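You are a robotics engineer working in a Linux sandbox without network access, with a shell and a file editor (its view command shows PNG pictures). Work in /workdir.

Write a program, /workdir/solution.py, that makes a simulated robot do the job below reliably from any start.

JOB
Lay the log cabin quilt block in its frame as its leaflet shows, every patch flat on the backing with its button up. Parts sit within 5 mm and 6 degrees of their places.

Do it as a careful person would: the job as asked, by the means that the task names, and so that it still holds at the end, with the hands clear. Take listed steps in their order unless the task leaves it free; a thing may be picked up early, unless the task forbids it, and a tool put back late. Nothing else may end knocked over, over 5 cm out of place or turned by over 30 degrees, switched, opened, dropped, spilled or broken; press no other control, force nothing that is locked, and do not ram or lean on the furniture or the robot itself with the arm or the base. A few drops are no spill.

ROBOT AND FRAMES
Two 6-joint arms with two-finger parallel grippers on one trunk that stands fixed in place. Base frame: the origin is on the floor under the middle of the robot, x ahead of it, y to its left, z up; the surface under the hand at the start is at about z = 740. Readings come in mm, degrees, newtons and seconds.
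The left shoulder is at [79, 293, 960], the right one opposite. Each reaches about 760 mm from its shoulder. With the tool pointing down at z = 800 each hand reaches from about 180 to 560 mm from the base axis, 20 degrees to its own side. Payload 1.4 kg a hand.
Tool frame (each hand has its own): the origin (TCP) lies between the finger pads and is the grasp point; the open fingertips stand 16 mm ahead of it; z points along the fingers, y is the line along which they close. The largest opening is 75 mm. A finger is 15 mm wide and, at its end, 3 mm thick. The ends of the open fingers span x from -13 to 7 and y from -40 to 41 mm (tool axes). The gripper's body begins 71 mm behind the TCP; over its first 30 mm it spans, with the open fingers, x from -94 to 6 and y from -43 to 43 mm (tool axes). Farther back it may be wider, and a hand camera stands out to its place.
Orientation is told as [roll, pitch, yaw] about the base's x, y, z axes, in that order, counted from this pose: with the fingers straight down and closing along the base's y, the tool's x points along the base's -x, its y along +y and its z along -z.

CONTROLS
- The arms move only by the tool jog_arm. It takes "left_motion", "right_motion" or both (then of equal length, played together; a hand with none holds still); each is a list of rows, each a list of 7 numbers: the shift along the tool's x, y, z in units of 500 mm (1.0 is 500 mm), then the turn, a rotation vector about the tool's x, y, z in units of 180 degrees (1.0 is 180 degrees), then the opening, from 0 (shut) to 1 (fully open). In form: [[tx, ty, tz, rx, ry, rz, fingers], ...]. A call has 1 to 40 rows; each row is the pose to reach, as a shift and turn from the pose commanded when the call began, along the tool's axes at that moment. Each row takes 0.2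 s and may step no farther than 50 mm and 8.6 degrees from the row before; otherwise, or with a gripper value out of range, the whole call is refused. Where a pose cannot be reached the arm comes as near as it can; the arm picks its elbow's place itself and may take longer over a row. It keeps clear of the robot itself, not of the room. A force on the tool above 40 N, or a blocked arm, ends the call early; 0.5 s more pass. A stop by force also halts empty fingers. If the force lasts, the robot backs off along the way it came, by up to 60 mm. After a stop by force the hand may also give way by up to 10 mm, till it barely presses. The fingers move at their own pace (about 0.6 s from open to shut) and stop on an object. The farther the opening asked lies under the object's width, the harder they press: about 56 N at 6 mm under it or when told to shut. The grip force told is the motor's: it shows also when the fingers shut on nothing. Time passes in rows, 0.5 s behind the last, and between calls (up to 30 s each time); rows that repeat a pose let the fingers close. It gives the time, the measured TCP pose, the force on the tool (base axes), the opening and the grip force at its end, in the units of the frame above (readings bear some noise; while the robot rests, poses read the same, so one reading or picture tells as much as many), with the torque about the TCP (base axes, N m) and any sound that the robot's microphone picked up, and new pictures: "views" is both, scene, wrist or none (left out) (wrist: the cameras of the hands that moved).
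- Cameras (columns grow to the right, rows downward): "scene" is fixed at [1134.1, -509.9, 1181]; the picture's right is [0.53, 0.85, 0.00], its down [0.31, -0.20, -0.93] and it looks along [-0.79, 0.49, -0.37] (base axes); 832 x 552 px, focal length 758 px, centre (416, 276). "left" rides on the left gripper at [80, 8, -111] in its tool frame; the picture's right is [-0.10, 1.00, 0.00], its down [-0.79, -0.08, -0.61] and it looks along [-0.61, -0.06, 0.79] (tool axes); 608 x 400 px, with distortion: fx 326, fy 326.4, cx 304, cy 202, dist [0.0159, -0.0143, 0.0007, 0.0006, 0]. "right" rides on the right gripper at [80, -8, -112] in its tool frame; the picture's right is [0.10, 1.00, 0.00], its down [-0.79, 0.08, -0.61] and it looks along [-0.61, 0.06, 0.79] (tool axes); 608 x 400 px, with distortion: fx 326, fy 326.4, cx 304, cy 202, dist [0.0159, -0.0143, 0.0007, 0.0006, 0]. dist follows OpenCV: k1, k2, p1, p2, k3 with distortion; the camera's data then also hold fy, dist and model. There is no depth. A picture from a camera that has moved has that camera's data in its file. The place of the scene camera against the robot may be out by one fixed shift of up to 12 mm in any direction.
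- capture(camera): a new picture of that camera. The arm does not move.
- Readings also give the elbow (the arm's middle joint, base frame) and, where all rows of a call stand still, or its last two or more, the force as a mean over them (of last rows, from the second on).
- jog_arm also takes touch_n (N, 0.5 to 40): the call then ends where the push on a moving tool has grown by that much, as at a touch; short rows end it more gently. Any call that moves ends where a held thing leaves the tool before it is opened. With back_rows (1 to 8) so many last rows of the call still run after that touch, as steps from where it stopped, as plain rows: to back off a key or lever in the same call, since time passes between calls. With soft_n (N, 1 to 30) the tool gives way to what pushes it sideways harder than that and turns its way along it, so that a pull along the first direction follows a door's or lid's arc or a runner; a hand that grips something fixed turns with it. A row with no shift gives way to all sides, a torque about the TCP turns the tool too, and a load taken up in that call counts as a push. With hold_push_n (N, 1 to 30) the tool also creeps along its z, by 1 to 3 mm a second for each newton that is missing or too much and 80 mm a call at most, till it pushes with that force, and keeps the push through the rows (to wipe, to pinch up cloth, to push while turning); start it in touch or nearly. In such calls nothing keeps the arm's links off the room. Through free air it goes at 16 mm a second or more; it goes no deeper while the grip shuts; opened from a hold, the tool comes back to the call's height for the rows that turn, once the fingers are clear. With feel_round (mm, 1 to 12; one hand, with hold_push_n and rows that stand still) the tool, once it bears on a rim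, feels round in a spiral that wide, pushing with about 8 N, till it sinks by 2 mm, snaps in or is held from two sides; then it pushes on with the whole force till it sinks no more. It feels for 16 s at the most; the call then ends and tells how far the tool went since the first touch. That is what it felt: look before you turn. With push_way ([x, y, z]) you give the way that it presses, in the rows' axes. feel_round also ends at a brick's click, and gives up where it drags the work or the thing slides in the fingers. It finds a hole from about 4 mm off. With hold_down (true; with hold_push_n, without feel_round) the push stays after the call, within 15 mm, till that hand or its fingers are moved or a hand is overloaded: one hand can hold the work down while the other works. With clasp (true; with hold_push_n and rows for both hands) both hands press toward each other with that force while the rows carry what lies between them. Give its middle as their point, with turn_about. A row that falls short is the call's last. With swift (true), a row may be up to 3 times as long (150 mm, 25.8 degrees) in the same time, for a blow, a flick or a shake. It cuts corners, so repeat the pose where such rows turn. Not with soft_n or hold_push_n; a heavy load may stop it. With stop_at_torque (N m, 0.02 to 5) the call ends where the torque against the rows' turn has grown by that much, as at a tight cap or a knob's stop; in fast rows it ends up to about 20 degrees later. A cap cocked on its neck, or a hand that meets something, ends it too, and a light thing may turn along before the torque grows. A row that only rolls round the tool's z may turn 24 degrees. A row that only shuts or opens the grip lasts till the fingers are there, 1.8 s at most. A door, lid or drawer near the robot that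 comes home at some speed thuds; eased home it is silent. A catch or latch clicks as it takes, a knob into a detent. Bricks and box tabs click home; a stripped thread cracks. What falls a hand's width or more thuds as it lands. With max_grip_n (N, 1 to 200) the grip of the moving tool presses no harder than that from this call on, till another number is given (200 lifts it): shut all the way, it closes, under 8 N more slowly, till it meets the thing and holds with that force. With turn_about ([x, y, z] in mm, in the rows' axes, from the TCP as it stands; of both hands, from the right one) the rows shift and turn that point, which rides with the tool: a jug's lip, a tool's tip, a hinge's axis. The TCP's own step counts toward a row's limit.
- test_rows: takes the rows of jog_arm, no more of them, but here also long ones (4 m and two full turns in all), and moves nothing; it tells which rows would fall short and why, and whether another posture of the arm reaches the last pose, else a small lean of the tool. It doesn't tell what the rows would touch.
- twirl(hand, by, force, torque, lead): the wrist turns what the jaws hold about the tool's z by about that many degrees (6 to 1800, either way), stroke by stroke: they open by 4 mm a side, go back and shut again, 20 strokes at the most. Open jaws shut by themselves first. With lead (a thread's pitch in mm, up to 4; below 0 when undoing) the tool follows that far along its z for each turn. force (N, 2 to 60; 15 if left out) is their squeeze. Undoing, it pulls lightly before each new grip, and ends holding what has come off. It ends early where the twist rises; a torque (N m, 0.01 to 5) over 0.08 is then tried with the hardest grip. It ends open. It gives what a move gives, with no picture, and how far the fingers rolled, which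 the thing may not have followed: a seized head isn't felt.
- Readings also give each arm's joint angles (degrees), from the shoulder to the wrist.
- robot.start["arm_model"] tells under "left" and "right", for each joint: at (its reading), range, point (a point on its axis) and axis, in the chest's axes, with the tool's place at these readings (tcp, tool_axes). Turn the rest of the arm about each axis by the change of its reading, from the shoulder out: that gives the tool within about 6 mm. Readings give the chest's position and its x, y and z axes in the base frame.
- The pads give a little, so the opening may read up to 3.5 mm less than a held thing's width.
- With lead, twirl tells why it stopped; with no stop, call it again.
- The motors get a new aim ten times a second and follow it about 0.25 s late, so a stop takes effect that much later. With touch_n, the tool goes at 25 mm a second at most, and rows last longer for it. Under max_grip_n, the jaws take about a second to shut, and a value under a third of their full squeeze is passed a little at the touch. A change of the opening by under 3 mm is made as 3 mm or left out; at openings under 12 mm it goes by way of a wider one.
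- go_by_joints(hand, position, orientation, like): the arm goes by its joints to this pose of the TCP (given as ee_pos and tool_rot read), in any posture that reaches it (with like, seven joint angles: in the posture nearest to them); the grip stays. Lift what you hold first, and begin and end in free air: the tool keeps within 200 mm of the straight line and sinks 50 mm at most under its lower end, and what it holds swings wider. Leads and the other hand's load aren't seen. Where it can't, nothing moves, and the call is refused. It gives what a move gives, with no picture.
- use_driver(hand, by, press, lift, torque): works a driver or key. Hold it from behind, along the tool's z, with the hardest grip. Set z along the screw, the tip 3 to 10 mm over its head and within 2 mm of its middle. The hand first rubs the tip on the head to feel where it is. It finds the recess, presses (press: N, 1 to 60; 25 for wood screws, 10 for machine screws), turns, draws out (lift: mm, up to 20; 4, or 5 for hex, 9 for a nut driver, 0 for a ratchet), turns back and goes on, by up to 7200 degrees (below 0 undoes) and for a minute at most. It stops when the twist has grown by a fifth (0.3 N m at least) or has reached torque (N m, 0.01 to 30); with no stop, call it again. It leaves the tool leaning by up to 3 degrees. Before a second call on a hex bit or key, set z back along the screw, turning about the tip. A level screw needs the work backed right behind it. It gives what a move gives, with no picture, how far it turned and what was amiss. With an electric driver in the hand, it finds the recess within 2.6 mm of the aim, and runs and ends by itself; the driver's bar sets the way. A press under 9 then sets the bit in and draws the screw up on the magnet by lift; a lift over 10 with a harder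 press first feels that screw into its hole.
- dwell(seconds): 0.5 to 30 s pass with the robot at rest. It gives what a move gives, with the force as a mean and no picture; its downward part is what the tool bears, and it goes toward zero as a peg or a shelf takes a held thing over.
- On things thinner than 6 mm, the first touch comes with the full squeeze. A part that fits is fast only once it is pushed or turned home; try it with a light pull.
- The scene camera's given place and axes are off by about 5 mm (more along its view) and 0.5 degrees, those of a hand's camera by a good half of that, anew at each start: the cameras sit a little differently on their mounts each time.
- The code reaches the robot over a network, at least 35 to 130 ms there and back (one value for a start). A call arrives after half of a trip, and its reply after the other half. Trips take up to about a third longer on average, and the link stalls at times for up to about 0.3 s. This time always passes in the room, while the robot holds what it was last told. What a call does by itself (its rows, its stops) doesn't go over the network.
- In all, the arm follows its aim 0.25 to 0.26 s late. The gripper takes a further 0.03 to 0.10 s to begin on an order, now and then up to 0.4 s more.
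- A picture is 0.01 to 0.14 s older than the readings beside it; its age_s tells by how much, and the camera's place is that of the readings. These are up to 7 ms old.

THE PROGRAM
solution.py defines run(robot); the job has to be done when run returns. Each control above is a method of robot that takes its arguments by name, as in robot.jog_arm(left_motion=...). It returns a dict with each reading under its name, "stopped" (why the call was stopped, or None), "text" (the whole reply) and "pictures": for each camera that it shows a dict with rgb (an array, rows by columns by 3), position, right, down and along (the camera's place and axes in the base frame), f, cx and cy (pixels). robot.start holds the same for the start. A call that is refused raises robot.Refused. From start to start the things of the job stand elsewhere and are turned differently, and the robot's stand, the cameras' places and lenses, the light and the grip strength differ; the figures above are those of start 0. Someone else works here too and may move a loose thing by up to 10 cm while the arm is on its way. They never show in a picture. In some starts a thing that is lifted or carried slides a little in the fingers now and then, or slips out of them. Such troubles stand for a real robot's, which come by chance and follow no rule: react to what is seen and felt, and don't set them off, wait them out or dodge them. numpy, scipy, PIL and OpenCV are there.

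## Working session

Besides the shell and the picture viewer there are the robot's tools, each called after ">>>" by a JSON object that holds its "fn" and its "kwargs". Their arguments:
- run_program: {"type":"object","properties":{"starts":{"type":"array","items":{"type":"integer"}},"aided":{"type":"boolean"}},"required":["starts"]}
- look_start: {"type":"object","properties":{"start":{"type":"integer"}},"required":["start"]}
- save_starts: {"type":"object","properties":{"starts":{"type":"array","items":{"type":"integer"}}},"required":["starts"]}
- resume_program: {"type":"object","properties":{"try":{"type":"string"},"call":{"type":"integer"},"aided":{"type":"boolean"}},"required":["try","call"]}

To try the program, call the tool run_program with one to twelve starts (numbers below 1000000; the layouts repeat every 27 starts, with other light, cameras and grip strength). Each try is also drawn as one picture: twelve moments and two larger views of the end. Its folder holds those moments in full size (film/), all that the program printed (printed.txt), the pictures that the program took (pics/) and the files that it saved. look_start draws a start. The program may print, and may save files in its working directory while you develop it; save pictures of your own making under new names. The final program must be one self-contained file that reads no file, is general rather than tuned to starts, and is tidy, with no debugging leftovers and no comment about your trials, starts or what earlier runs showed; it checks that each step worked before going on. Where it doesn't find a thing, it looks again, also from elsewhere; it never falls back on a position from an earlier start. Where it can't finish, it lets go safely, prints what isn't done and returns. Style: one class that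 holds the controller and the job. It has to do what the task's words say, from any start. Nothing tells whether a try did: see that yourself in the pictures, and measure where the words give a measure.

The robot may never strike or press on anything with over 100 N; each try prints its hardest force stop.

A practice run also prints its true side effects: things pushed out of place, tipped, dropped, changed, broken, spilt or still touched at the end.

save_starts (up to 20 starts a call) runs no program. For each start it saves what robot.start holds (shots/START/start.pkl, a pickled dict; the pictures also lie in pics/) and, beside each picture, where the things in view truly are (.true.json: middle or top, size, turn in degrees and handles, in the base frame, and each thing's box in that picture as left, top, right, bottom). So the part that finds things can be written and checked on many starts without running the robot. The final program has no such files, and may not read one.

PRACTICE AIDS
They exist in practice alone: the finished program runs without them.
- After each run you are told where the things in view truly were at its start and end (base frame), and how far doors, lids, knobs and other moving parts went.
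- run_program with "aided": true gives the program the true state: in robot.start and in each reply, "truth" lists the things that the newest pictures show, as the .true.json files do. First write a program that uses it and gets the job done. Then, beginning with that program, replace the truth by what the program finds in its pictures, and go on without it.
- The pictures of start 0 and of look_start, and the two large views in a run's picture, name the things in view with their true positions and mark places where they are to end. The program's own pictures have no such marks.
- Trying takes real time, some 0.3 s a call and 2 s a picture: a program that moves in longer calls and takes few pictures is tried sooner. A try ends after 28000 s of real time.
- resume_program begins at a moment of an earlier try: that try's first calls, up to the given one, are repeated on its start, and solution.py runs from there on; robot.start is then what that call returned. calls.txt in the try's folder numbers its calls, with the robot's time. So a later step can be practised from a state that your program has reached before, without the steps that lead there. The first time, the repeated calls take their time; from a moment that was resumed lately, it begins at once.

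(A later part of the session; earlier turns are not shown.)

```bash
cd /workdir && cat dev/part2.py
```

```text
    # ---- Keeping the map

    @staticmethod
    def uncertainty(view, sighting):
        """How far in mm a thing may seem to have moved since the sighting, a (hand, reading) pair."""
        if sighting is None or sighting[0] is not view.hand:
            return 30.0
        distance, angle = gap(sighting[1], view.reading)
        return min(30.0, 3 + 0.08 * distance + 0.15 * angle)

    @staticmethod
    def overlooks(view, pose, distance, slant):
        """Whether the camera is this near to the pose and sees it at no flatter a slant."""
        eye = view.camera[:3, 3] - pose[:3, 3]
        return norm(eye) < distance and norm(eye[:2]) < slant * eye[2]

    def in_view(self, view, patch, pose, free, slant):
        return (self.overlooks(view, pose, 330, slant)
                and self.sample(view, carry(pose, lattice(patch.half, WIDTH / 2, 5)), free)[1].mean() > 0.3)

    def track_load(self, view):
        """Measure how the carried patch sits in the fingers; it may have slid down in them."""
        hand, patch = view.hand, view.hand.load
        held, fits = view.camera @ inv(hand.mount) @ hand.grip, []
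        spread = (2, 2, 2, 4, 4, 4) if patch.length > PITCH else (2, 2, 0.5, 0.5, 0.5, 1.5)
        for reach, drop in ((0, 0), (4, 0), (6, 4), (8, 8)):
            guess = self.match_patch(view, patch, held @ planar(z=-drop), view.free, reach, 5)[1] if reach else held
            item = self.make_item(patch, guess, view.free, spread=spread)
            self.fit(view, [item], (3, 2, 1.5, 1, 1))
            fits.append((item.score - 0.012 * gap(held, item.pose)[0], item))
            if item.score > 0.75:
                break
        score, item = max(fits, key=lambda fit: fit[0])
        if score > 0.55:
            hand.grip = hand.mount @ item.in_camera
        return score > 0.55

    def in_frame(self):
        return [patch for patch in self.patches if patch.in_frame is not None]

    def track_frame(self, view, free, wanted):
        """The frame's pose in this view, if it shows, and its rim, if enough of that shows to be measured."""
        def measure(pose):
            beside = free & self.without(view, [(patch, pose @ patch.in_frame) for patch in self.in_frame()], 2.5)
            return self.confirm(view, self.make_item(self.frame, pose, beside))

        frame, rough, rim = self.frame, None, None
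        if frame.pose is not None and self.overlooks(view, frame.pose, 400, 5 if wanted else 1.6):
            score, pose = self.match_block(view, free, max(8, int(self.uncertainty(view, frame.seen))))
            rough, rim = (pose, measure(pose)) if score > 0.7 else (None, None)
        if wanted and rough is None:
            guesses = self.frame_guesses(self.overhead(view, TABLE + BACKING))
            if frame.pose is not None:
                turns = [90 * round((heading(frame.pose) - heading(guess)) / 90) for guess in guesses]
                guesses = [guess @ planar(yaw=turn) for guess, turn in zip(guesses, turns)] + [frame.pose]
            rim = max(filter(None, map(measure, guesses)), key=lambda item: item.score * item.share, default=None)
        return rim.pose if rim else rough, rim

    def frame_from(self, anchors):
        """The frame's pose as the patches that lie in it give it."""
        inside, outside = (np.concatenate([self.footprint(item.thing, pose(item)) for item in anchors]) @ (1, 1j)
                           for pose in (lambda item: item.thing.in_frame, lambda item: item.pose))
        turn = np.angle(np.vdot(inside - inside.mean(), outside - outside.mean()))
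        place = outside.mean() - inside.mean() * np.exp(1j * turn)
        return planar(place.real, place.imag, TABLE + BACKING, np.degrees(turn))

    def track_patch(self, view, patch, guess, free, reach, alone):
        score, pose = self.match_patch(view, patch, guess, free, int(reach), 2, alone)
        item = self.make_item(patch, pose, free, alone)
        item.prior = level(pose, patch.pose[2, 3])
        return self.confirm(view, item) if score > 0.3 else None

    def observe(self, view, wanted=()):
        """Bring the map up to date from a view, searching all of it for the wanted things; gives the things seen."""
        hand, frame = view.hand, self.frame
        drift = (self.uncertainty(view, hand.looked) - 2) / 28
        hand.doubt = hand.doubt + np.diag(np.array([3.5, 0.8, 0.8]) ** 2) * drift
        self.develop(view)
        seen, free, items, anchors, ground = [], view.free, [], [], None
        if hand.load:
            seen += [hand.load] if self.track_load(view) else []
            free = self.without(view, [(hand.load, view.camera @ inv(hand.mount) @ hand.grip)])
        block, rim = self.track_frame(view, free, any(thing is frame or thing.in_frame is not None for thing in wanted))
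        for patch in self.patches:
            item, reach = None, self.uncertainty(view, patch.seen)
            sought = any(thing is patch for thing in wanted)
            if patch is hand.load:
                continue
            if patch.in_frame is not None:
                slant = 2.2 if patch.length > PITCH else 0.8
                if block is not None and self.in_view(view, patch, block @ patch.in_frame, free, slant):
                    item = self.track_patch(view, patch, block @ patch.in_frame, free, 7, False)
                    anchors += [item] if item and patch.length > PITCH else []
            elif patch.pose is not None and self.in_view(view, patch, patch.pose, free, 5 if sought else 1.4):
                item = self.track_patch(view, patch, patch.pose, free, reach, True) if reach < 9 else None
                for height in (0, -5, 5) if sought else (0,):
                    item = item or self.search_patch(view, patch, free, [raised(patch.pose, height)], max(int(reach), 12),
                                                     0.55 if sought and patch.length == PITCH else 0.7)
            if sought and not item:
                ground = ground or self.overhead(view, TABLE + THICK / 2)
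                guesses = [raised(guess, self.floor_under(guess) - TABLE) for guess in self.patch_guesses(ground, patch)]
                item = self.search_patch(view, patch, free, guesses)
            items += [item] if item else []
        # Under a carried patch little of the rim shows, and the strips already laid are the better guide.
        rims = [rim] if rim and not (hand.load and anchors) else []
        if items or rims:
            change, hand.doubt = self.fit(view, items + rims, (1.5, 1, 1))
            hand.error = hand.error + change
            self.develop(view)
        hand.looked = (hand, view.reading)
        if block is not None:
            pose = rim.pose if rims else self.frame_from(anchors) if anchors else block
            self.record(frame, level(pose, TABLE + BACKING), hand.looked)
        for item in items:
            self.record(item.thing, level(item.pose, item.prior[2, 3]), hand.looked)
        return seen + [item.thing for item in items] + [frame] * bool(rims or (hand.load and anchors))

    def floor_under(self, pose):
        """The height of what a patch at this place lies on."""
        inside = self.frame.pose is not None and abs((inv(self.frame.pose) @ pose)[:2, 3]).max() < RIM_IN
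        return TABLE + BACKING * inside

    def record(self, thing, pose, sighting):
        """Note a thing's pose. Patches in the frame go with it; a print seen turned round is turned in the record."""
        if thing is self.frame:
            for patch in self.in_frame():
                patch.pose = pose @ patch.in_frame
        else:
            if thing.pose is not None:
                turn = thing.period * round((heading(thing.pose) - heading(pose)) / thing.period)
                pose, thing.print = pose @ planar(yaw=turn), np.ascontiguousarray(np.rot90(thing.print, turn // 90))
            thing.in_frame = inv(self.frame.pose) @ pose if self.floor_under(pose) > TABLE else None
        thing.pose, thing.seen = pose, sighting

    def map_table(self, view):
        """Add the bare table that this view shows to the map."""
        rows, columns = np.indices(MAP_SHAPE)
        points = np.dstack([MAP_CORNER + np.dstack([columns, rows]) * MAP_CELL, np.full(MAP_SHAPE, TABLE)])
        image, seen = self.sample(view, points)
        plain = (norm(chroma(image), axis=2) < 0.09) & (image[..., 1] > 0.35) & (seen > 0)
        plain &= (norm(points - view.camera[:3, 3], axis=2) < 520) & (points[..., 0] > TABLE_EDGE)
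        self.bare |= cv2.morphologyEx(np.uint8(plain), cv2.MORPH_OPEN, np.ones((3, 3), np.uint8))

    def footprint(self, thing, pose=None, margin=0.0):
        half_x, half_y = (RIM_OUT, RIM_OUT) if thing is self.frame else (thing.half, WIDTH / 2)
        return carry(thing.pose if pose is None else pose, corners(half_x + margin, half_y + margin))[:, :2]

    @staticmethod
    def paint(image, outline, value):
        cells = np.int32(np.round((outline - MAP_CORNER) / MAP_CELL))
        return cv2.fillConvexPoly(image, cv2.convexHull(cells), value)

    @staticmethod
    def overlap(outline, other):
        hulls = [cv2.convexHull(np.float32(points)) for points in (outline, other)]
        return cv2.intersectConvexConvex(*hulls)[0] > 0

    def open_table(self):
        """The map of where things may be put or drawn, were the patches and the frame not there."""
        table = cv2.erode(cv2.morphologyEx(self.bare, cv2.MORPH_CLOSE, np.ones((5, 5), np.uint8)), np.ones((9, 9), np.uint8))
        if self.leaflet is not None:
            base = carry(self.leaflet @ planar(y=LEAFLET_DEPTH / 2), corners(LEAFLET_HALF + 25, LEAFLET_DEPTH / 2 + 25))
            self.paint(table, base[:, :2], 0)
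        return table

    # ---- Moving

    def slack(self, hand, poses):
        """How far, roughly in mm, each tool pose is from a joint's end and from touching the leaflet or the trunk."""
        side, down = poses[..., :3, 0], poses[..., :3, 2]
        wrist = poses[..., :3, :3] @ WRIST + poses[..., :3, 3] - hand.base
        radius = norm(wrist[..., :2], axis=-1)
        out, up = wrist * (1, 1, 0) / radius[..., None], np.array([0, 0, 1.0])
        pitch = np.arctan2((down * out).sum(-1), down[..., 2]) % (2 * np.pi)
        far, high = radius - 20 - WRIST_LINK * np.sin(pitch), wrist[..., 2] - WRIST_LINK * np.cos(pitch)
        span = np.hypot(far, high)
        bend = np.arccos(np.clip((span ** 2 - UPPER_ARM ** 2 - FOREARM ** 2) / (2 * UPPER_ARM * FOREARM), -1, 1))
        lift = np.arctan2(far, high) - np.arctan2(FOREARM * np.sin(bend), UPPER_ARM + FOREARM * np.cos(bend))
        unrolled = np.cos(pitch)[..., None] * out - np.sin(pitch)[..., None] * up
        roll = np.arctan2((np.cross(unrolled, side) * down).sum(-1), (unrolled * side).sum(-1))
        joints = np.min([513 - span, radius - 90, 3 * (158 - np.degrees(bend)), 2 * (117 - abs(np.degrees(roll))),
                         4 * (87.5 - abs(np.degrees(pitch - lift - bend) - 13.8))], 0)

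        balls = HAND_BALLS
        if hand.load:
            ends = carry(hand.grip, [(sign * (hand.load.half - 12), 0, -6) for sign in (-1, 1)])
            balls = np.vstack([balls, np.column_stack([ends, (16, 16)])])
        balls, radii = np.einsum("...ij,nj->...ni", poses[..., :3, :3], balls[:, :3]) + poses[..., None, :3, 3], balls[:, 3]
        x, y, z = np.moveaxis(balls - hand.base, -1, 0)
        plate = np.hypot(np.maximum(x - PLATE_FRONT, 0), np.maximum(abs(z + PLATE_DROP) - PLATE_HALF, 0))
        shoulder = norm([x, y, np.minimum(z + 60, 0)], axis=0) - SHOULDER
        limits = [joints, (np.minimum(plate, shoulder) - radii).min(-1) + self.daring / 2]
        for pose in hand.refused:
            limits.append(norm((poses - pose)[..., :3, :] * (50, 50, 50, 1), axis=(-2, -1)) - 15)
        if self.leaflet is not None:
            elbow = hand.base + (20 + UPPER_ARM * np.sin(lift))[..., None] * out + UPPER_ARM * np.cos(lift)[..., None] * up
            forearm = balls[..., 9:10, :] + (elbow[..., None, :] - balls[..., 9:10, :]) * [[0.25], [0.5], [0.75], [1]]
            x, y, z = np.moveaxis(carry(inv(self.leaflet), np.concatenate([balls, forearm], -2)), -1, 0)
            face = z * np.cos(LEAFLET_SLOPE) - y * np.sin(LEAFLET_SLOPE)
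            section = np.max([face, y - LEAFLET_DEPTH, z - LEAFLET_HEIGHT, 0 * x], 0)
            distances = np.hypot(section, np.maximum(abs(x) - LEAFLET_HALF, 0)) - np.r_[radii, 42, 42, 42, 50]
            limits.append(distances.min(-1) - 15 + self.daring)
        return np.min(limits, 0)

    @staticmethod
    def line(hand, start, end, stride=28.0):
        """Tool poses from start (left out) to end, a row apart, turning the way that the wrist can."""
        angles = []
        for pose in (start, end):
            euler = Rotation.from_matrix(pose[:3, :3] * (-1, 1, -1)).as_euler("xyz", degrees=True)
            bearing = np.degrees(np.arctan2(pose[1, 3] - hand.base[1], pose[0, 3] - hand.base[0]))
            angles.append(np.r_[euler[:2], bearing + wrap(euler[2] - bearing)])
        shift, turn = end[:3, 3] - start[:3, 3], angles[1] - angles[0]
        count = int(max(norm(shift) / stride, norm(turn) / min(6.0, stride / 2))) + 1
        shares = np.arange(1, count + 1)[:, None] / count
        turns = Rotation.from_euler("xyz", angles[0] + shares * turn, degrees=True).as_matrix()
        return rigid(turns * (-1, 1, -1), start[:3, 3] + shares * shift)

    def jog(self, hand, poses, opening=None, **options):
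        """Command these poses, one a row; raises if the arm is stopped or falls short."""
        hand.asked = hand.asked if opening is None else opening
        poses, reply = list(poses), None
        while poses:
            rows, lag = [], gap(hand.command, hand.reading)[0]
            for pose in poses[:40]:
                step = untwist(inv(hand.command) @ pose)
                if rows and norm(step[3:]) > 120:
                    break
                rows.append([*map(float, step[:3] / 500), *map(float, step[3:] / 180), min(hand.asked / FULL_OPENING, 1.0)])
            reply = self.robot.jog_arm(**{hand.name + "_motion": rows}, **options)
            hand.command, poses = poses[len(rows) - 1], poses[len(rows):]
            self.read(hand, reply)
            if reply["stopped"] or "out of reach" in reply["text"]:
                aim, hand.command = hand.command, hand.reading
                self.check_grip(hand)
                hand.refused.append(aim)
                raise RuntimeError(f"the {hand.name} arm fell short ({reply['stopped'] or 'out of reach'})")
            if gap(hand.command, hand.reading)[0] > 28 and gap(hand.command, hand.reading)[0] > lag + 2:
                raise RuntimeError(f"the {hand.name} arm is held back")
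        return reply

    @staticmethod
    def check_grip(hand):
        if hand.load and hand.opening < 8:
            raise RuntimeError(f"the {hand.load.name} patch slipped from the fingers")

    def set_fingers(self, hand, opening):
        self.jog(hand, [hand.command] * 4, opening)

    def snapshot(self, hand):
        return self.make_view(self.jog(hand, [hand.command], views="wrist")["pictures"][hand.name], hand)

    def look(self, hand, *wanted):
        """Take a picture and update the map; tells whether all the wanted things were seen."""
        seen = self.observe(self.snapshot(hand), [thing for thing in wanted if thing is not hand.load])
        return all(any(thing is other for other in seen) for thing in wanted)

    def travel(self, hand, goal, opening=None):
        """Take the hand to a pose in free air, up first and round the leaflet where need be."""
        for other in self.hands:
            if other is not hand and not other.parked:
                self.park(other)
        self.route(hand, self.corrected(hand, goal, -1), opening)

    def free_way(self, hand, first, last):
        """The straight legs of the shortest way between two poses that keeps clear of the leaflet and the trunk."""
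        bearings = np.radians(np.array([-15, 15, 40, 65]) * -hand.side)
        tiers = [(CARRYING_HEIGHT + 10, 0)] + ([] if hand.load else [(930, 5), (1080, 35)])
        stops = [first, last, raised(first, last[2, 3] - first[2, 3])]
        stops += [tool_poses((*hand.base[:2] + radius * np.array([np.cos(bearing), np.sin(bearing)]), z),
                             np.degrees(bearing), tilt)
                  for z, tilt in tiers for radius in (280, 380) for bearing in bearings]
        stops += [planar(x, -y * hand.side, z) @ end
                  for end in (first, last) for x, y in ((0, 80), (0, 160), (0, 240), (70, 240)) for z in (0, 60)]
        least = min(12, self.slack(hand, np.array([first, last])).min() - 3)
        queue, reached = [(0, 0, 0, [])], set()
        while queue:
            cost, index, _, legs = heappop(queue)
            if index in reached or (legs and self.slack(hand, legs[-1]).min() < least):
                continue
            if index == 1:
                return legs
            reached.add(index)
            for other in set(range(len(stops))) - reached:
                leg = self.line(hand, stops[index], stops[other])
                heappush(queue, (cost + len(leg) + 2 + 4 * (other != 1), other, index, legs + [leg]))
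        hand.refused.append(last)
        raise RuntimeError(f"there is no free way for the {hand.name} hand")

    def route(self, hand, goal, opening=None):
        first, last = (raised(pose, max(0, CARRYING_HEIGHT - self.corrected(hand, pose)[2, 3]))
                       for pose in (hand.command, goal))
        legs = [self.line(hand, hand.command, first, 16), *self.free_way(hand, first, last),
                self.line(hand, last, goal, 16)]
        hand.parked = False
        self.jog(hand, [pose for leg in legs for pose in (*leg, leg[-1])], opening)

    def park(self, hand):
        """Put the hand high up at its own side, out of the other one's way."""
        self.route(hand, tool_poses(hand.base + (300, 40 * hand.side, 130), 8.0 * hand.side, 35.0))
        hand.parked = True

    def settle(self, hand, goal):
        """Bring the hand exactly to a nearby pose: a tremble that dies away frees the joints from their friction."""
        aim = self.corrected(hand, goal, -1)
        axes = np.column_stack([self.arm_axes(hand, aim), (0, 0, 1)])
        phases = np.arange(20)[:, None] * 2 * np.pi / 5 + (0, 1, -np.pi / 2)
        tremble = np.cos(phases) * (2.5, 2.5, 5) * np.linspace(0.95, 0, 20)[:, None]
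        self.jog(hand, [*self.line(hand, hand.command, aim, 10), *rigid(aim[:3, :3], aim[:3, 3] + tremble @ axes.T)])

    def lower(self, hand, goals, stride):
        """Lead the hand down through these poses, allowing for how it trails; it gives way to what it meets."""
        poses = [hand.command]
        for goal in goals:
            trail = self.arm_axes(hand, goal)[:, 0] * TRAIL_OUT + (0, 0, TRAIL_UP)
            poses += list(self.line(hand, poses[-1], planar(*-trail) @ self.corrected(hand, goal, -1), stride))
            poses.append(poses[-1])
        self.jog(hand, poses[1:])

    def strain(self, hand, poses, margin):
        """A cost for tool poses that grows as they near their limits, and is endless within the margin.

        After a failure it has a random part, so that the next attempt is made in another way.
        """
        slack = self.slack(hand, poses)
        whim = self.chance.random(slack.shape) * self.failures / 2
        return np.where(slack > margin, np.exp(-np.maximum(slack, 0) / 25) + whim, np.inf)

    def view_from(self, hand, point, height, turn=0.0):
        """Take the camera to that height, with this point of the table in its clear field; tells whether it could."""
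        bearing = np.degrees(np.arctan2(point[1] - hand.base[1], point[0] - hand.base[0]))
        yaws, tilts = (grid.ravel() for grid in np.meshgrid(np.arange(-120, 121, 10), np.arange(-25, 41, 5)))
        poses = tool_poses(np.zeros(3), bearing + yaws, tilts)
        rays = poses[:, :3, :3] @ (-0.47, 0, 0.88)
        poses[:, :3, 3] = (*point[:2], TABLE) + rays * height / rays[:, 2:] - poses[:, :3, :3] @ hand.mount[:3, 3]
        costs = self.strain(hand, poses, 12) + ((tilts + 15) / 30) ** 2 + ((yaws - turn) / 70) ** 2
        costs[poses[:, 2, 3] < CARRYING_HEIGHT] = np.inf
        if np.isfinite(costs.min()):
            with suppress(RuntimeError):
                self.travel(hand, poses[costs.argmin()], FULL_OPENING)
                return True
        return False
```

```bash
cd /workdir && cat dev/part3.py | cut -c1-200
```

```text
    # ---- Looking for things

    def survey(self):
        """Find the leaflet, calibrate both hands and map the table, the frame and the patches."""
        start = self.robot.start
        first = [self.make_view(start["pictures"][hand.name], hand) for hand in self.hands]
        found = [self.search_leaflet(view) for view in [self.make_view(start["pictures"]["scene"])] + first]
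        spot, score = max(found, key=lambda result: result[1])
        if score > 0.33:
            self.leaflet = planar(spot[0], spot[1], TABLE, spot[2])
        for hand in self.hands:
            self.jog(hand, self.line(hand, hand.command, raised(hand.command, 5)))
        rounds = ([(640, -110), (510, -220), (350, -270), (240, -190), (250, -20), (400, -20)],
                  [(240, 230), (400, 140), (580, 70)])
        for hand, points, view in zip(self.hands, rounds, first):
            views = [self.snapshot(hand) for point in points if self.view_from(hand, point, 270)]
            self.calibrate(hand, [view] + views)
            for view in views:
                self.observe(view, [thing for thing in self.things() if thing.pose is None])
            for view in views:
                self.map_table(self.develop(view))
        for thing in self.things():
            if thing.pose is None:
                self.find(thing)
            self.paint(self.bare, self.footprint(thing, margin=22), 1)

    def things(self):
        return [self.frame] + self.patches

    def find(self, thing):
        """Look for a thing where it was, then round about, then all over the table."""
        sweep = [(x, y) for x in (230, 370, 510, 650) for y in (-260, -90, 80, 250)]
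        if thing.pose is None:
            spots = [(point, 230, turn) for turn in (40, -40) for point in sweep]
        else:
            place = thing.pose[:2, 3]
            spots = [(place, 250, 0), (place, 230, 60), (place, 230, -60)]
            spots += [(point, 230, 0) for point in sorted(sweep, key=lambda point: norm(point - place))]
        for point, height, turn in spots:
            for hand in sorted(self.hands, key=lambda hand: norm(hand.base[:2] - point) + 150 * hand.parked):
                if self.view_from(hand, point, height, turn):
                    if self.look(hand, thing):
                        return
                    break
        raise LookupError(f"the {thing.name} is nowhere to be seen")

    # ---- Planning

    @staticmethod
    def grips(point, yaws, tilts):
        """Tool poses, in a thing's axes, whose fingertips hold an upright at this point and end level with it."""
        yaws, tilts = (grid.ravel() for grid in np.meshgrid(yaws, tilts))
        poses, lean = tool_poses(np.zeros(3), yaws, tilts), np.radians(tilts)
        pads = np.column_stack([np.clip(tilts / 10, -4, 4), 0 * lean - 1, 0 * lean + 11])
        poses[:, :3, 3] = point - np.einsum("nij,nj->ni", poses[:, :3, :3], pads)
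        poses[:, 2, 3] = point[2] + 16 * np.cos(lean) + 7 * abs(np.sin(lean))
        return poses, yaws, tilts

    def reach_cost(self, hand, poses, margin):
        return self.strain(hand, poses, margin) + sum(self.strain(hand, over(poses, height), margin) for height in (18, HOVER)) / 2

    def button_grips(self, hand, patch, margin):
        """The ways for the hand to take the patch by its button: tool poses in its axes, their tilts and costs."""
        grips, yaws, tilts = self.grips(np.array([0, 0, 1.0]), np.arange(0, 360, 10), np.arange(-35, 51, 5))
        costs = self.reach_cost(hand, patch.pose @ grips, margin) + (tilts / 22) ** 2
        costs += 0.3 * np.cos(np.radians(yaws)) ** 2 * (patch.length > 60)
        usable = np.isfinite(costs)
        return grips[usable], tilts[usable], costs[usable]

    def plan_lay(self, patch, margin):
        """The best (hand, grip, cell) to carry the patch straight into its cell, if there is any."""
        best = (np.inf, None)
        for hand in self.hands:
            grips, tilts, costs = self.button_grips(hand, patch, margin)
            upright = (tilts >= -10) & (tilts <= 20)
            grips, costs = grips[upright], costs[upright] + 0.4 * hand.parked
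            for flip in range(0, 360, patch.period) if len(grips) else ():
                cell = patch.cell @ planar(yaw=flip)
                poses = [self.frame.pose @ pose @ grips for pose in self.way_in(patch, cell)]
                total = costs + self.reach_cost(hand, poses[0], margin) + self.strain(hand, poses[-1], margin)
                if total.min() < best[0]:
                    best = (total.min(), (hand, grips[total.argmin()], cell))
        return best[1]

    def plan_aside(self, patch, place, keep_clear):
        """A (hand, grip, pose) that puts the patch on free table, from where it can be laid in a frame at place."""
        free = self.paint(self.open_table(), keep_clear, 0)
        for other in self.things():
            if other is not patch:
                self.paint(free, self.footprint(other, margin=6), 0)
        layers, options = self.layers(place), []
        for yaw in range(0, patch.period, 30):
            outline = self.footprint(patch, planar(yaw=yaw), 12 - self.daring / 4) / MAP_CELL
            kernel = cv2.fillConvexPoly(np.zeros((51, 51), np.uint8), np.int32(np.round(outline + 25)), 1)
            cells = np.argwhere(cv2.erode(free, kernel, borderValue=0)[::4, ::4])[:, ::-1] * 4
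            for point in MAP_CORNER + cells * MAP_CELL:
                reach = min(abs(norm(point - hand.base[:2]) - 380) for hand in layers)
                options.append((norm(point - patch.pose[:2, 3]) / 300 + (reach / 110) ** 4, *point, yaw))
        choices = {hand.name: self.button_grips(hand, patch, 6) for hand in self.hands}
        best, tried = (np.inf, None), 0
        for cost, x, y, yaw in sorted(options):
            if cost > best[0] or (tried > 60 and best[1]):
                break
            for hand in self.hands:
                grips, _, costs = choices[hand.name]
                if not len(grips) or norm((x, y) - hand.base[:2]) > 660 or x < 240 - self.daring:
                    continue
                tried += 1
                for flip in range(0, 360, patch.period):
                    pose = planar(x, y, TABLE + THICK, yaw + flip)
                    total = cost + costs + 0.4 * hand.parked + self.reach_cost(hand, pose @ grips, 15)
                    if total.min() < best[0]:
                        best = (total.min(), (hand, grips[total.argmin()], pose))
        return best[1]

    def layers(self, place, spare=0.0):
        """The hands that can lay every patch in a frame at this pose."""
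        if place[0, 3] < 330 - spare:
            return []
        if self.leaflet is not None:
            x, y = (inv(self.leaflet) @ place)[:2, 3]
            if np.hypot(max(abs(x) - LEAFLET_HALF, 0), max(-y, y - LEAFLET_DEPTH, 0)) < 160 - spare:
                return []
        return [hand for hand in self.hands if 300 - spare < norm(place[:2, 3] - hand.base[:2]) < 468 + spare]

    def plan_draw(self, place, margin):
        """The best (hand, grip) to draw the frame by its rim to this pose, if there is any."""
        middle, best = (RIM_IN + RIM_OUT) / 2, (np.inf, None)
        holds = [(planar(yaw=turn) @ planar(along, side * middle), tilt)
                 for turn in range(0, 360, 90) for side in (-1, 1) for along in (-58, -30, 0) for tilt in range(0, 51, 5)]
        grips = np.array([hold @ self.grips(np.array([0, 0, 3.0]), [0], [tilt])[0][0] for hold, tilt in holds])
        tilts = np.array([tilt for _, tilt in holds])
        for hand in self.hands:
            costs = self.reach_cost(hand, self.frame.pose @ grips, margin) + (tilts / 28) ** 4 + 0.4 * hand.parked
            costs = costs + self.reach_cost(hand, place @ grips, 15)
            for index in np.argsort(costs)[:8]:
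                way = self.line(hand, self.frame.pose @ grips[index], place @ grips[index])
                if costs[index] < best[0] and self.slack(hand, way).min() > 0:
                    best = (costs[index], (hand, grips[index]))
        return best[1]

    def corridor(self, place, margin):
        return np.vstack([self.footprint(self.frame, pose, margin) for pose in (self.frame.pose, place)])

    def in_the_way(self, place, margin):
        """The loose patches that the frame would meet on its way to this pose."""
        shift = place[:2, 3] - self.frame.pose[:2, 3]
        ahead = self.corridor(place, margin) + margin * shift / (norm(shift) + 1e-9)
        return [patch for patch in self.patches if patch.in_frame is None and self.overlap(self.footprint(patch), ahead)]

    def plan_place(self):
        """Where to draw the frame so that it can be filled and few patches have to be moved first."""
        frame, options = self.frame.pose, []
        table = self.paint(self.open_table(), self.footprint(self.frame, margin=12), 1)
        handy = {(hand.name, patch.name): (abs(self.button_grips(hand, patch, 15)[1]) <= 25).any()
                 for hand in self.hands for patch in self.patches}
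        for x, y, turn in np.mgrid[330:600:15, -330:331:15, -30:31:15].reshape(3, -1).T:
            place = planar(x, y, frame[2, 3], heading(frame) + turn)
            layers = self.layers(place)
            if not layers or (self.paint(0 * table, self.corridor(place, 0), 1) > table).any():
                continue
            blocking = [patch.name for patch in self.in_the_way(place, 12)]
            moves = sum(patch.name in blocking or not any(handy[hand.name, patch.name] for hand in layers)
                        for patch in self.patches if patch.in_frame is None)
            reach = min(norm(place[:2, 3] - hand.base[:2]) for hand in layers)
            cost = moves + reach / 70 + gap(frame, place)[0] / 250 + abs(turn) / 40
            options.append((cost + self.chance.random() * max(self.failures - 1, 0), x, y, turn))
        for margin in (8, -10):
            for _, x, y, turn in sorted(options)[:150]:
                place = planar(x, y, frame[2, 3], heading(frame) + turn)
                if self.plan_draw(place, margin):
                    return place
        raise RuntimeError("there is no way to draw the frame within reach")

    def dare(self, task, planner, *arguments):
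        """A planner's answer, with less and less room kept from the leaflet and the trunk till there is one."""
        for self.daring in (0.0, 10.0, 20.0, 28.0):
            plan = planner(*arguments)
            if plan:
                return plan
        raise RuntimeError(f"there is no way to {task}")

    # ---- Handling

    def expect(self, hand, thing):
        """Look at a thing that ought to be under the hand; if it is not, find it and give up this step."""
        if not self.look(hand, thing):
            self.lost = thing
            raise RuntimeError(f"the {thing.name} was not where expected")

    def approach(self, hand, thing, grip, opening, depth):
        """Come down over a thing, guided by the camera, to this depth below the grip."""
        self.travel(hand, over(thing.pose @ grip, HOVER), opening)
        self.expect(hand, thing)
        for _ in range(4):
            goal = raised(thing.pose @ grip, 18)
            if self.slack(hand, self.corrected(hand, thing.pose @ grip, -1)) < -1:
                raise RuntimeError(f"the {thing.name} is out of this grip's reach")
            self.lower(hand, [raised(goal, max(0, (self.true_pose(hand) - goal)[2, 3] - 12)), goal], 12)
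            if not self.look(hand, thing) or gap(goal, raised(thing.pose @ grip, 18))[0] < 3:
                break
        self.lower(hand, [raised(thing.pose @ grip, -depth)], 5)

    def shut_on(self, hand, thing):
        self.set_fingers(hand, 0.0)
        if not 8 < hand.opening < 19:
            self.lost = thing
            raise RuntimeError(f"the fingers missed the {thing.name}")

    def pick(self, hand, patch, grip):
        """Rest the fingertips on the patch, take it by its button and lift it."""
        self.approach(hand, patch, grip, BUTTON_OPENING, 4)
        self.shut_on(hand, patch)
        tool = self.true_pose(hand)
        hand.load, hand.origin = patch, patch.pose
        hand.grip = inv(tool) @ raised(patch.pose, (tool - patch.pose @ grip)[2, 3])
        hand.grip[1, 3] += -1 - carry(hand.grip, (0, 0, 5))[1]
        patch.in_frame = None
        self.rise(hand)
        self.check_load(hand, False)

    def rise(self, hand):
        low, high = (over(hand.reading, height) for height in (18, HOVER + 4))
        self.jog(hand, [*self.line(hand, hand.command, low, 14), *self.line(hand, low, high, 14)])

    def check_load(self, hand, over_frame=True):
        """Look at the carried patch and the frame under it; raises if either is gone."""
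        wanted = [self.frame] * over_frame
        seen = hand.opening < 8 or self.look(hand, *wanted) or self.look(hand, *wanted)
        self.check_grip(hand)
        if not seen:
            self.lost = self.frame
            raise RuntimeError("the frame was not where expected")

    def let_go(self, hand, opening=23.0):
        """Open the fingers with the hand at ease, and rise."""
        patch, hand.load = hand.load, None
        if patch:
            pose = self.true_pose(hand) @ hand.grip
            self.record(patch, level(pose, self.floor_under(pose) + THICK), hand.looked)
        if gap(hand.command, hand.reading)[0] > 12 or not patch:
            self.jog(hand, self.line(hand, hand.command, raised(hand.reading, -1), 5))
        self.set_fingers(hand, opening)
        self.rise(hand)

    def put_down(self, hand, pose):
        self.travel(hand, over(pose @ inv(hand.grip), HOVER))
        self.check_load(hand, False)
        self.lower(hand, [over(pose @ inv(hand.grip), height) for height in (18, -3)], 8)
        self.let_go(hand)

    def set_aside(self, patch, place, keep_clear):
        hand, grip, pose = self.dare(f"move the {patch.name} patch aside", self.plan_aside, patch, place, keep_clear)
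        self.pick(hand, patch, grip)
        self.put_down(hand, pose)
        self.expect(hand, patch)

    def bring_frame(self):
        """Clear a way for the frame and draw it within reach."""
        place = self.plan_place()
        for _ in self.patches:
            blocking = self.in_the_way(place, 10)
            if not blocking:
                break
            nearest = min(blocking, key=lambda patch: patch.pose[0, 3])
            self.set_aside(nearest, place, self.corridor(place, 22))
        plan = self.plan_draw(place, 8) or self.plan_draw(place, -10)
        if not plan:
            raise RuntimeError("the frame's rim is out of reach")
        hand, grip = plan
        before = self.frame.pose
        self.approach(hand, self.frame, grip, 44.0, 0)
        self.shut_on(hand, self.frame)
        if gap(before, self.frame.pose)[0] > 35 and self.in_the_way(place, 0):
            raise RuntimeError("the frame is no longer where its way was cleared")
        goal = self.corrected(hand, place @ inv(self.frame.pose) @ self.true_pose(hand), -1)
        self.record(self.frame, place, None)
        self.jog(hand, self.line(hand, hand.command, goal, 12))
        self.let_go(hand, 44.0)
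        self.lost = self.frame

    @staticmethod
    def inward(cell):
        """The way, in the frame's axes, from a cell to the patches that are laid before it."""
        column, row = cell[:2, 3] / PITCH
        return -np.sign([column * (abs(column) > abs(row)), row * (abs(row) >= abs(column)), 0])

    @staticmethod
    def at_rim(cell):
        return abs(cell[:2, 3]).max() > 1.5 * PITCH

    def way_in(self, patch, cell):
        """The poses, in the frame's axes, through which a patch goes into its cell: above, beside, against and in.

        It comes down a little outside and slides in against those laid before. One that goes next to the rim dips its
        inner edge, so that it pushes them together while its outer edge glides off the rim.
        """
        inward, at_rim = self.inward(cell), self.at_rim(cell)
        depths = [(carry(other.in_frame, corners(other.half, WIDTH / 2)) - cell[:3, 3]) @ inward
                  for other in self.patches if other.in_frame is not None and other is not patch]
        outside = np.clip(WIDTH / 2 - np.min(depths, initial=WIDTH / 2), 0, 8) + 4
        # An end that would meet the rim is kept off it; the next strip pushes it home.
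        along = cell[:3, 3] - inward * (cell[:3, 3] @ inward) - (0, 0, THICK)
        foot = cell[:3, 3] - (0, 0, THICK) - 2.2 * np.sign(along) * (patch.length == 4 * PITCH)
        dip = Rotation.from_rotvec(np.cross((0, 0, 1), inward) * 7 * at_rim, degrees=True).as_matrix()
        # The last two strips have the opposite rim behind what they push.
        push, height = (4.0 if inward.sum() > 0 else 1.2, RIM_TOP) if at_rim else (1.2, 6.0)
        stops = ((dip, -outside, THICK + 7), (dip, -outside, height), (dip, push, height), (np.eye(3), push, 0))
        return [rigid(turn @ cell[:3, :3], foot + inward * slide + (0, 0, up)) @ planar(z=THICK)
                for turn, slide, up in stops]

    def load_in_frame(self, hand):
        return inv(self.frame.pose) @ self.true_pose(hand) @ hand.grip

    def tool_for(self, hand, pose):
        """The tool pose that brings the carried patch to this pose in the frame's axes."""
        return self.frame.pose @ pose @ inv(hand.grip)

    def align(self, hand, pose):
        """Bring the carried patch to a pose in the frame's axes, guided by the camera."""
        for _ in range(3):
            goal = self.tool_for(hand, pose)
            self.settle(hand, goal)
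            self.check_load(hand)
            distance, angle = gap(goal @ hand.grip, self.frame.pose @ pose)
            if distance < 3 and angle < 2:
                break

    def press(self, hand, poses):
        """Lead the carried patch through these poses in the frame's axes; tells whether it then lies on the backing."""
        self.lower(hand, [self.tool_for(hand, pose) for pose in poses], 2.5)
        hand.doubt = hand.doubt + np.diag([4.0, 0, 0])
        self.check_load(hand)
        return self.load_in_frame(hand)[2, 3] < THICK + 4

    def lay(self, hand, patch, grip, cell):
        self.pick(hand, patch, grip)
        self.travel(hand, self.tool_for(hand, raised(self.way_in(patch, cell)[0], 24)))
        self.check_load(hand)
        for _ in range(3):
            self.align(hand, self.way_in(patch, cell)[0])
            _, beside, against, home = self.way_in(patch, cell)
            home = raised(home, -PRESS)
            rocking = [planar(*self.inward(cell)) @ home @ twist(np.array([5, 0, 0, 0, 1.5, 0]) * sign)
                       for sign in (1, -1, 0)]
            if self.press(hand, [beside, against, home]) or (self.at_rim(cell) and self.press(hand, rocking)):
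                break
            self.jog(hand, self.line(hand, hand.command, raised(hand.command, 30), 6))
        else:
            raise RuntimeError(f"the {patch.name} patch does not go into its place")
        self.let_go(hand)

    def inspect(self):
        """Measure the patches in the frame against its rim, and look from elsewhere for any that does not show."""
        self.find(self.frame)
        for patch in [patch for patch in self.in_frame() if patch.seen is not self.frame.seen]:
            self.find(patch)

    # ---- The job

    def misplacement(self, patch):
        """How far the patch is from its cell, in mm and degrees."""
        if patch.in_frame is None:
            return np.inf, np.inf
        off = inv(patch.cell) @ patch.in_frame
        return norm(off[:2, 3]), abs(wrap(heading(off), patch.period))

    def is_laid(self, patch):
        distance, angle = self.misplacement(patch)
        return distance < 8 and angle < 9

    def step(self):
        """Do the next thing that the block needs; tells whether it is finished."""
        self.daring = 0.0
        if self.lost:
            self.find(self.lost)
            self.lost = None
        if self.in_frame():
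            self.inspect()
        done = next((index for index, patch in enumerate(self.patches) if not self.is_laid(patch)), None)
        if done is None:
            return True
        if not self.layers(self.frame.pose, 25):
            self.bring_frame()
            return False
        strays = [patch for patch in self.patches[done + 1:] if patch.in_frame is not None]
        patch = strays[-1] if strays else self.patches[done]
        plan = not strays and (self.plan_lay(patch, 10) or self.plan_lay(patch, 3))
        if plan:
            self.lay(plan[0], patch, *plan[1:])
        else:
            self.set_aside(patch, self.frame.pose, self.footprint(self.frame, margin=10))
        return False

    def recover(self):
        """After a step that failed: put back what a hand holds, and rise."""
        for hand in self.hands:
            if hand.load and hand.opening > 8:
                self.put_down(hand, hand.origin)
            elif hand.load or hand.reading[2, 3] < TABLE + THICK + 40:
                self.lost = hand.load or self.lost
                self.let_go(hand, BUTTON_OPENING)

    def fill_frame(self):
        """Take step after step, trying each one again till it has failed too often."""
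        for _ in range(50):
            try:
                if self.failures:
                    self.recover()
                if self.step():
                    return
                self.failures = 0
            except RuntimeError as trouble:
                self.failures += 1
                if self.failures > 5:
                    raise
                print(f"Trying again: {trouble}.")
        raise RuntimeError("the patches do not stay in their places")

    def withdraw(self):
        """Put down whatever is still held and take both hands clear."""
        for action in (self.recover, *(partial(self.park, hand) for hand in self.hands)):
            with suppress(RuntimeError, self.robot.Refused):
                action()

    def do_job(self):
        try:
            self.survey()
            self.fill_frame()
            print("The block is laid.")
        except (RuntimeError, LookupError, self.robot.Refused) as trouble:
            missing = ", ".join(patch.name for patch in self.patches if not self.is_laid(patch))
            print(f"Not done: {trouble}. Patches not in their places: {missing or 'none as last seen'}.")
        self.withdraw()


def run(robot):
    QuiltLayer(robot).do_job()
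```

```bash
cd /workdir/dev && cat mk_sq.py t_sq.py case.py tru.py; cat build.py; cat drop.py
```

```text
# collect views that show a loose square
from tru import *
import os,case as CS
out=[]; rng=np.random.default_rng(0)
for d in sorted(glob.glob('/workdir/runs/019_*')+glob.glob('/workdir/runs/020_*')+glob.glob('/workdir/runs/021_*')):
    run=os.path.basename(d); CS._c.clear(); CS._c[run]=(*show.load(d),pickle.load(open(d+'/states.pkl','rb'))); start,log,states=data(run); TM=truth_map(run); got=[]
    for n in sorted(TM):
        if n==0: continue
        name=list(log[n-1][2]['pictures'])[0]
        m=min((k for k in states if k>=n and pickle.loads(states[k])[1]==name),default=None)
        if m is None: continue
        q,h,v,w=case(run,m)
        if h.load: continue
        q.read(h,log[n-1][2]); v=q.make_view(show.pic(log,n),h); T=TM[n]
        for p in q.patches[:2]:
            P=T.get(p.name[:2])
            if P is None or P[2,3]>755: continue
            eye=v.camera[:3,3]-P[:3,3]; vis=q.sample(v,S.carry(P,S.lattice(24,24,4)))[1].mean()
            if vis>0.97 and np.linalg.norm(eye)<400: got.append(dict(run=run,n=n,name=p.name,pose=P,hand=pickle.loads(pickle.dumps(h)),pic=log[n-1][2]['pictures'][name],d=np.linalg.norm(eye),slant=np.linalg.norm(eye[:2])/eye[2]))
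    far=[g for g in got if g['d']>290 or g['slant']>1]; near=[g for g in got if not(g['d']>290 or g['slant']>1)]
    for L,k in((far,6),(near,4)): out+=[L[i] for i in rng.permutation(len(L))[:k]]
pickle.dump((start,out),open('/tmp/sq.pkl','wb')); print(len(out))
from case import *
import time
from multiprocessing import Pool
cv2.setNumThreads(1)
start,C=pickle.load(open('/tmp/sq.pkl','rb'))
for a in sys.argv[1:]: exec(a,vars(S))
def one(c):
    q=S.QuiltLayer(NS(start=start)); h=c['hand']; h.doubt=h.doubt+np.diag([9,.5,.5]); p=[p for p in q.patches if p.name==c['name']][0]
    v=q.make_view({**c['pic'],'rgb':cv2.imdecode(c['pic']['rgb'],1)},h); G=q.patch_guesses(q.overhead(v,746.5),p); good,bad,dz=-1,-1,0; hit=False
    for g in G:
        it=q.search_patch(v,p,v.free,[g],14,0.0); near=np.linalg.norm((g-c['pose'])[:2,3])<40; hit|=near
        if it is None: continue
        if np.linalg.norm((it.pose-c['pose'])[:2,3])<40:
            if it.score>good: good,dz=it.score,it.pose[2,3]-753
        else: bad=max(bad,it.score)
    return c['name']=='red',c['d'],c['slant'],hit,good,bad,dz
with Pool(2) as P: R=np.array(P.map(one,C),float)
np.save('/tmp/sq.npy',R)
for red in (1,0):
    for lab,m in (('near',(R[:,1]<=290)&(R[:,2]<=1)),('far',(R[:,1]>290)&(R[:,2]<=1)),('slant',R[:,2]>1)):
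        r=R[m&(R[:,0]==red)]; g=r[r[:,4]>0]
        print('red' if red else 'yel',lab,len(r),'guess',int(r[:,3].sum()),'>.7:',(r[:,4]>.7).sum(),'>.6:',(r[:,4]>.6).sum(),'pct',np.percentile(g[:,4],[10,50]),'dz %.1f %.1f'%(g[:,6].mean(),g[:,6].std()),'bad',np.sort(r[:,5])[-2:])
import sys,pickle,glob,numpy as np,cv2
sys.path.insert(0,'/workdir/dev')
import build,show; S=build.load()
from vis import grid
from types import SimpleNamespace as NS
np.set_printoptions(precision=2,suppress=True,linewidth=200)
_c={}
def data(run):
    if run not in _c:
        d=glob.glob(f'/workdir/runs/{run}*')[0]; _c.clear(); _c[run]=(*show.load(d),pickle.load(open(d+'/states.pkl','rb')))
    return _c[run]
def case(run,n,cls=None):
    start,log,states=data(run); q=(cls or S.QuiltLayer)(NS(start=start)); st,name,wanted=pickle.loads(states[n])
    fresh=[p.print for p in q.patches]
    for p,f in zip(st['patches'],fresh):
        p.print=max((np.ascontiguousarray(np.rot90(f,r)) for r in range(0,4,p.period//90)),key=lambda a:-abs(a-p.print).sum())
        p.blur=S.SQUARE_BLUR if p.length==30 else S.BLUR
    st['frame'].blur=S.BLUR
    for h in st['hands']: h.refused=[]
    vars(q).update(st); hand=[h for h in q.hands if h.name==name][0]
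    view=q.make_view(show.pic(log,n),hand)
    return q,hand,view,[t for t in q.things() if t.name in wanted]
def big(im,k=6): return cv2.resize(np.uint8(np.clip(im[...,::-1]*150,0,255)),None,fx=k,fy=k,interpolation=cv2.INTER_NEAREST)
from case import *
NAMES='re ye wh te bl pi cr gr pu'.split()
def truth_map(run):
    """call -> {name: pose}; keeps the last known pose of things out of view"""
    start,log,_=data(run); last={}; out={}
    def take(t):
        sq=[x for x in t if x['name']=='square patch']
        for x in t:
            P=S.planar(*x['centre'],x['yaw']) if 'centre' in x and 'yaw' in x else None
            if 'frame' in x['name'] and 'quilt' in x['name']: last['fr']=P
            elif 'patch' in x['name']:
                L=max(x['size'][:2]); c={30:['re','ye'],60:['wh','te'],90:['bl','pi'],120:['cr','gr'],150:['pu']}[int(round(L/30)*30)]
                same=[y for y in t if 'patch' in y['name'] and abs(max(y['size'][:2])-L)<5]
                if len(same)==len(c): k=c[[y is x for y in same].index(True)]
                else: k=min(c,key=lambda k:np.linalg.norm(last[k][:2,3]-P[:2,3]) if k in last else 60)
                last[k]=P@S.planar(yaw=90)
    take(start['truth']); out[0]=dict(last)
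    for n,(_,_,r) in enumerate(log,1):
        if r.get('pictures') and r.get('truth'): take(r['truth']); out[n]=dict(last)
    return out
def rel(T,q,k,my_heading):
    F=T['fr']; F=F@S.planar(yaw=90*round((my_heading-S.heading(F))/90)); p=q.patches[NAMES.index(k)]; R=np.linalg.inv(F)@T[k]
    return np.r_[(R-p.cell)[:2,3],S.wrap(S.heading(R)-S.heading(p.cell),p.period)],T[k][2,3]-761
if __name__=='__main__':
    np.set_printoptions(precision=1,suppress=True,linewidth=200)
    run=sys.argv[1]; TM=truth_map(run); start,log,states=data(run); lo,hi=map(int,sys.argv[2:4])
    for n in sorted(states):
        if lo<=n<=hi and n in TM:
            st,name,_=pickle.loads(states[n]); q=NS(**st); T=TM[n]
            if 'fr' not in T or q.frame.pose is None: continue
            s=[(k,*rel(T,q,k,S.heading(q.frame.pose))) for k in NAMES if k in T]
            s=[f'{k}{np.r_[v,z] if abs(z)>0.6 else v}' for k,v,z in s if np.linalg.norm(v[:2])<25]
            line=' '.join(s).replace('[ ','[').replace('  ',' ').replace('  ',' ')
            if s and line!=globals().get('prev'): print(n,line)
            prev=line
import base64,sys,textwrap,os
D=os.path.dirname(os.path.abspath(__file__))
def blob(f): return '"""\n'+'\n'.join(textwrap.wrap(base64.b64encode(open(f'{D}/{f}','rb').read()).decode(),120))+'\n"""'
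def source(parts):
    s=''.join(open(f'{D}/{p}').read() for p in parts if os.path.exists(f'{D}/{p}'))
    return s+f'\n\n# The nine prints side by side at 1 mm a pixel, as a JPEG picture.\nPRINTS = {blob("prints.jpg")}\n\n# The face of the leaflet at 8 mm a pixel, as a JPEG picture.\nLEAFLET = {blob("leaflet.jpg")}\n'
def load():
    open(f'{D}/_sol.py','w').write(source(['part1.py','part2.py','part3.py'])); import importlib; sys.path.insert(0,D); return importlib.import_module('_sol')
if __name__=='__main__':
    s=source(['part1.py','part2.py','part3.py'])
    for extra in sys.argv[1:]: s+='\n\n'+open(f'{D}/{extra}').read()
    compile(s,'solution.py','exec'); open(f'{D}/../solution.py','w').write(s); print(len(s.split('\n')),'lines')
import sys, pickle, time, traceback, inspect
np.set_printoptions(precision=1, suppress=True, linewidth=200)


class Tap:
    def __init__(s, robot):
        s.r, s.start, s.Refused, s.log, s.clock = robot, robot.start, robot.Refused, [], 0

    def __getattr__(s, name):
        def call(**kw):
            reply = getattr(s.r, name)(**kw)
            s.clock = reply.get("clock", s.clock)
            keep = {k: v for k, v in reply.items() if k != "text" or reply.get("stopped") or "out of reach" in v}
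            keep["pictures"] = {c: {**p, "rgb": cv2.imencode(".png", p["rgb"])[1]} for c, p in reply.get("pictures", {}).items()}
            s.log.append((name, kw, keep))
            return reply
        return call


class Debug(QuiltLayer):
    out, states = [], {}

    def say(s, *a):
        s.out.append(f"{len(s.robot.log)} " + " ".join(str(x) for x in a))

    def observe(s, view, wanted=()):
        s.states[len(s.robot.log)] = pickle.dumps(({k: v for k, v in vars(s).items() if k in ("hands", "patches", "frame", "leaflet")}, view.hand.name, [w.name for w in wanted]))
        t = time.time(); seen = super().observe(view, wanted); h = view.hand; tool = view.camera @ inv(h.mount)
        line = f"look {h.name[0]} {tool[:3, 3].round().astype(int)} e{h.error} op{view.opening} " + ",".join(x.name[:2] for x in seen)
        if h.load:
            rel = untwist(inv(h.load.cell) @ inv(s.frame.pose) @ tool @ h.grip @ planar(yaw=h.load.period * round((heading(s.frame.pose @ h.load.cell) - heading(tool @ h.grip)) / h.load.period)))
            c = h.load.cell[:3, :3]; line += f" held{h.grip[:3, 3]} " + (f"cell{np.r_[c @ rel[:3], rel[3:]]}" if norm(rel[:2]) < 40 else "")
        for w in wanted if len(wanted) < 3 else ():
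            if w.pose is not None and not h.load:
                line += f" {w.name}@{(inv(tool) @ w.pose)[:3, 3]}" if w is not s.frame else f" frame{w.pose[:2, 3]} {heading(w.pose):.1f}"
        s.say(line, f"{time.time() - t:.1f}s")
        return seen

    def block(s):
        s.say("block", " ".join(f"{p.name[:2]}{np.r_[(p.in_frame - p.cell)[:2, 3], wrap(heading(p.in_frame) - heading(p.cell), p.period)]}" for p in s.patches if p.in_frame is not None))

    def lay(s, hand, patch, *a):
        s.say("LAY", patch.name, hand.name, f"tilt {np.degrees(np.arccos(min(1, -a[0][2, 2]))):.0f} yaw {heading(a[0]):.0f}")
        super().lay(hand, patch, *a)

    def inspect(s):
        super().inspect(); s.block()

    def set_aside(s, patch, *a):
        s.say("ASIDE", patch.name); super().set_aside(patch, *a)

    def plan_place(s):
        p = super().plan_place(); s.say("PLACE", p[:2, 3], heading(p)); return p

    def survey(s):
        super().survey(); s.say("MAP", [(t.name[:2], *t.pose[:2, 3].round().astype(int).tolist(), round(heading(t.pose))) for t in s.things()])

    def recover(s):
        s.say("RECOVER"); super().recover()

    def step(s):
        try:
            return super().step()
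        except Exception:
            s.say("FAIL", traceback.format_exc().strip().split("\n")[-1], [f.name for f in traceback.extract_tb(sys.exc_info()[2])][2:]); raise

    def press(s, hand, poses):
        s.say("PRESS", len(poses)); return super().press(hand, poses)


def run(robot):
    tap = Tap(robot); q = Debug(tap); t = time.time()
    try:
        q.do_job()
    except Exception:
        q.say(traceback.format_exc()); print(traceback.format_exc()[-600:])
    finally:
        open("trace.txt", "w").write("\n".join(q.out) + "\n")
        pickle.dump((robot.start, tap.log), open("log.pkl", "wb"))
        pickle.dump(q.states, open("states.pkl", "wb"))
        print(len(tap.log), "calls", round(time.time() - t), "s")


class Dropper(Debug):
    """test only: lets go of the load on the way now and then"""
    left = 4

    def jog(s, hand, poses, opening=None, **options):
        if not hasattr(s, "dice"):
            s.dice = np.random.default_rng(int(abs(s.robot.start["left_ee_pos"][0]) * 10 + s.robot.start["pictures"]["scene"]["rgb"].sum()))
        poses = list(poses)
        if hand.load and s.left and opening is None and 6 < len(poses) and inspect.stack()[1].function in ("route", "settle") and s.dice.random() < 0.3:
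            k = int(s.dice.integers(2, len(poses))); s.left -= 1; load, hand.load = hand.load, None
            s.say("EVENT drop", load.name)
            keep = poses[:k] + (poses[k:] + [poses[-1]] * 3)[:2]
            rows = [[*map(float, t[:3] / 500), *map(float, t[3:] / 180), 0.0 if i < k - 1 else 0.3] for i, t in enumerate(untwist(inv(hand.command) @ p) for p in keep)][:40]
            reply = s.robot.jog_arm(**{hand.name + "_motion": rows}); hand.command = keep[len(rows) - 1]; s.read(hand, reply)
            super().jog(hand, [hand.command] * 4, 0.0); hand.load = load
            s.check_grip(hand)
        return super().jog(hand, poses, opening, **options)


Debug = Dropper
```

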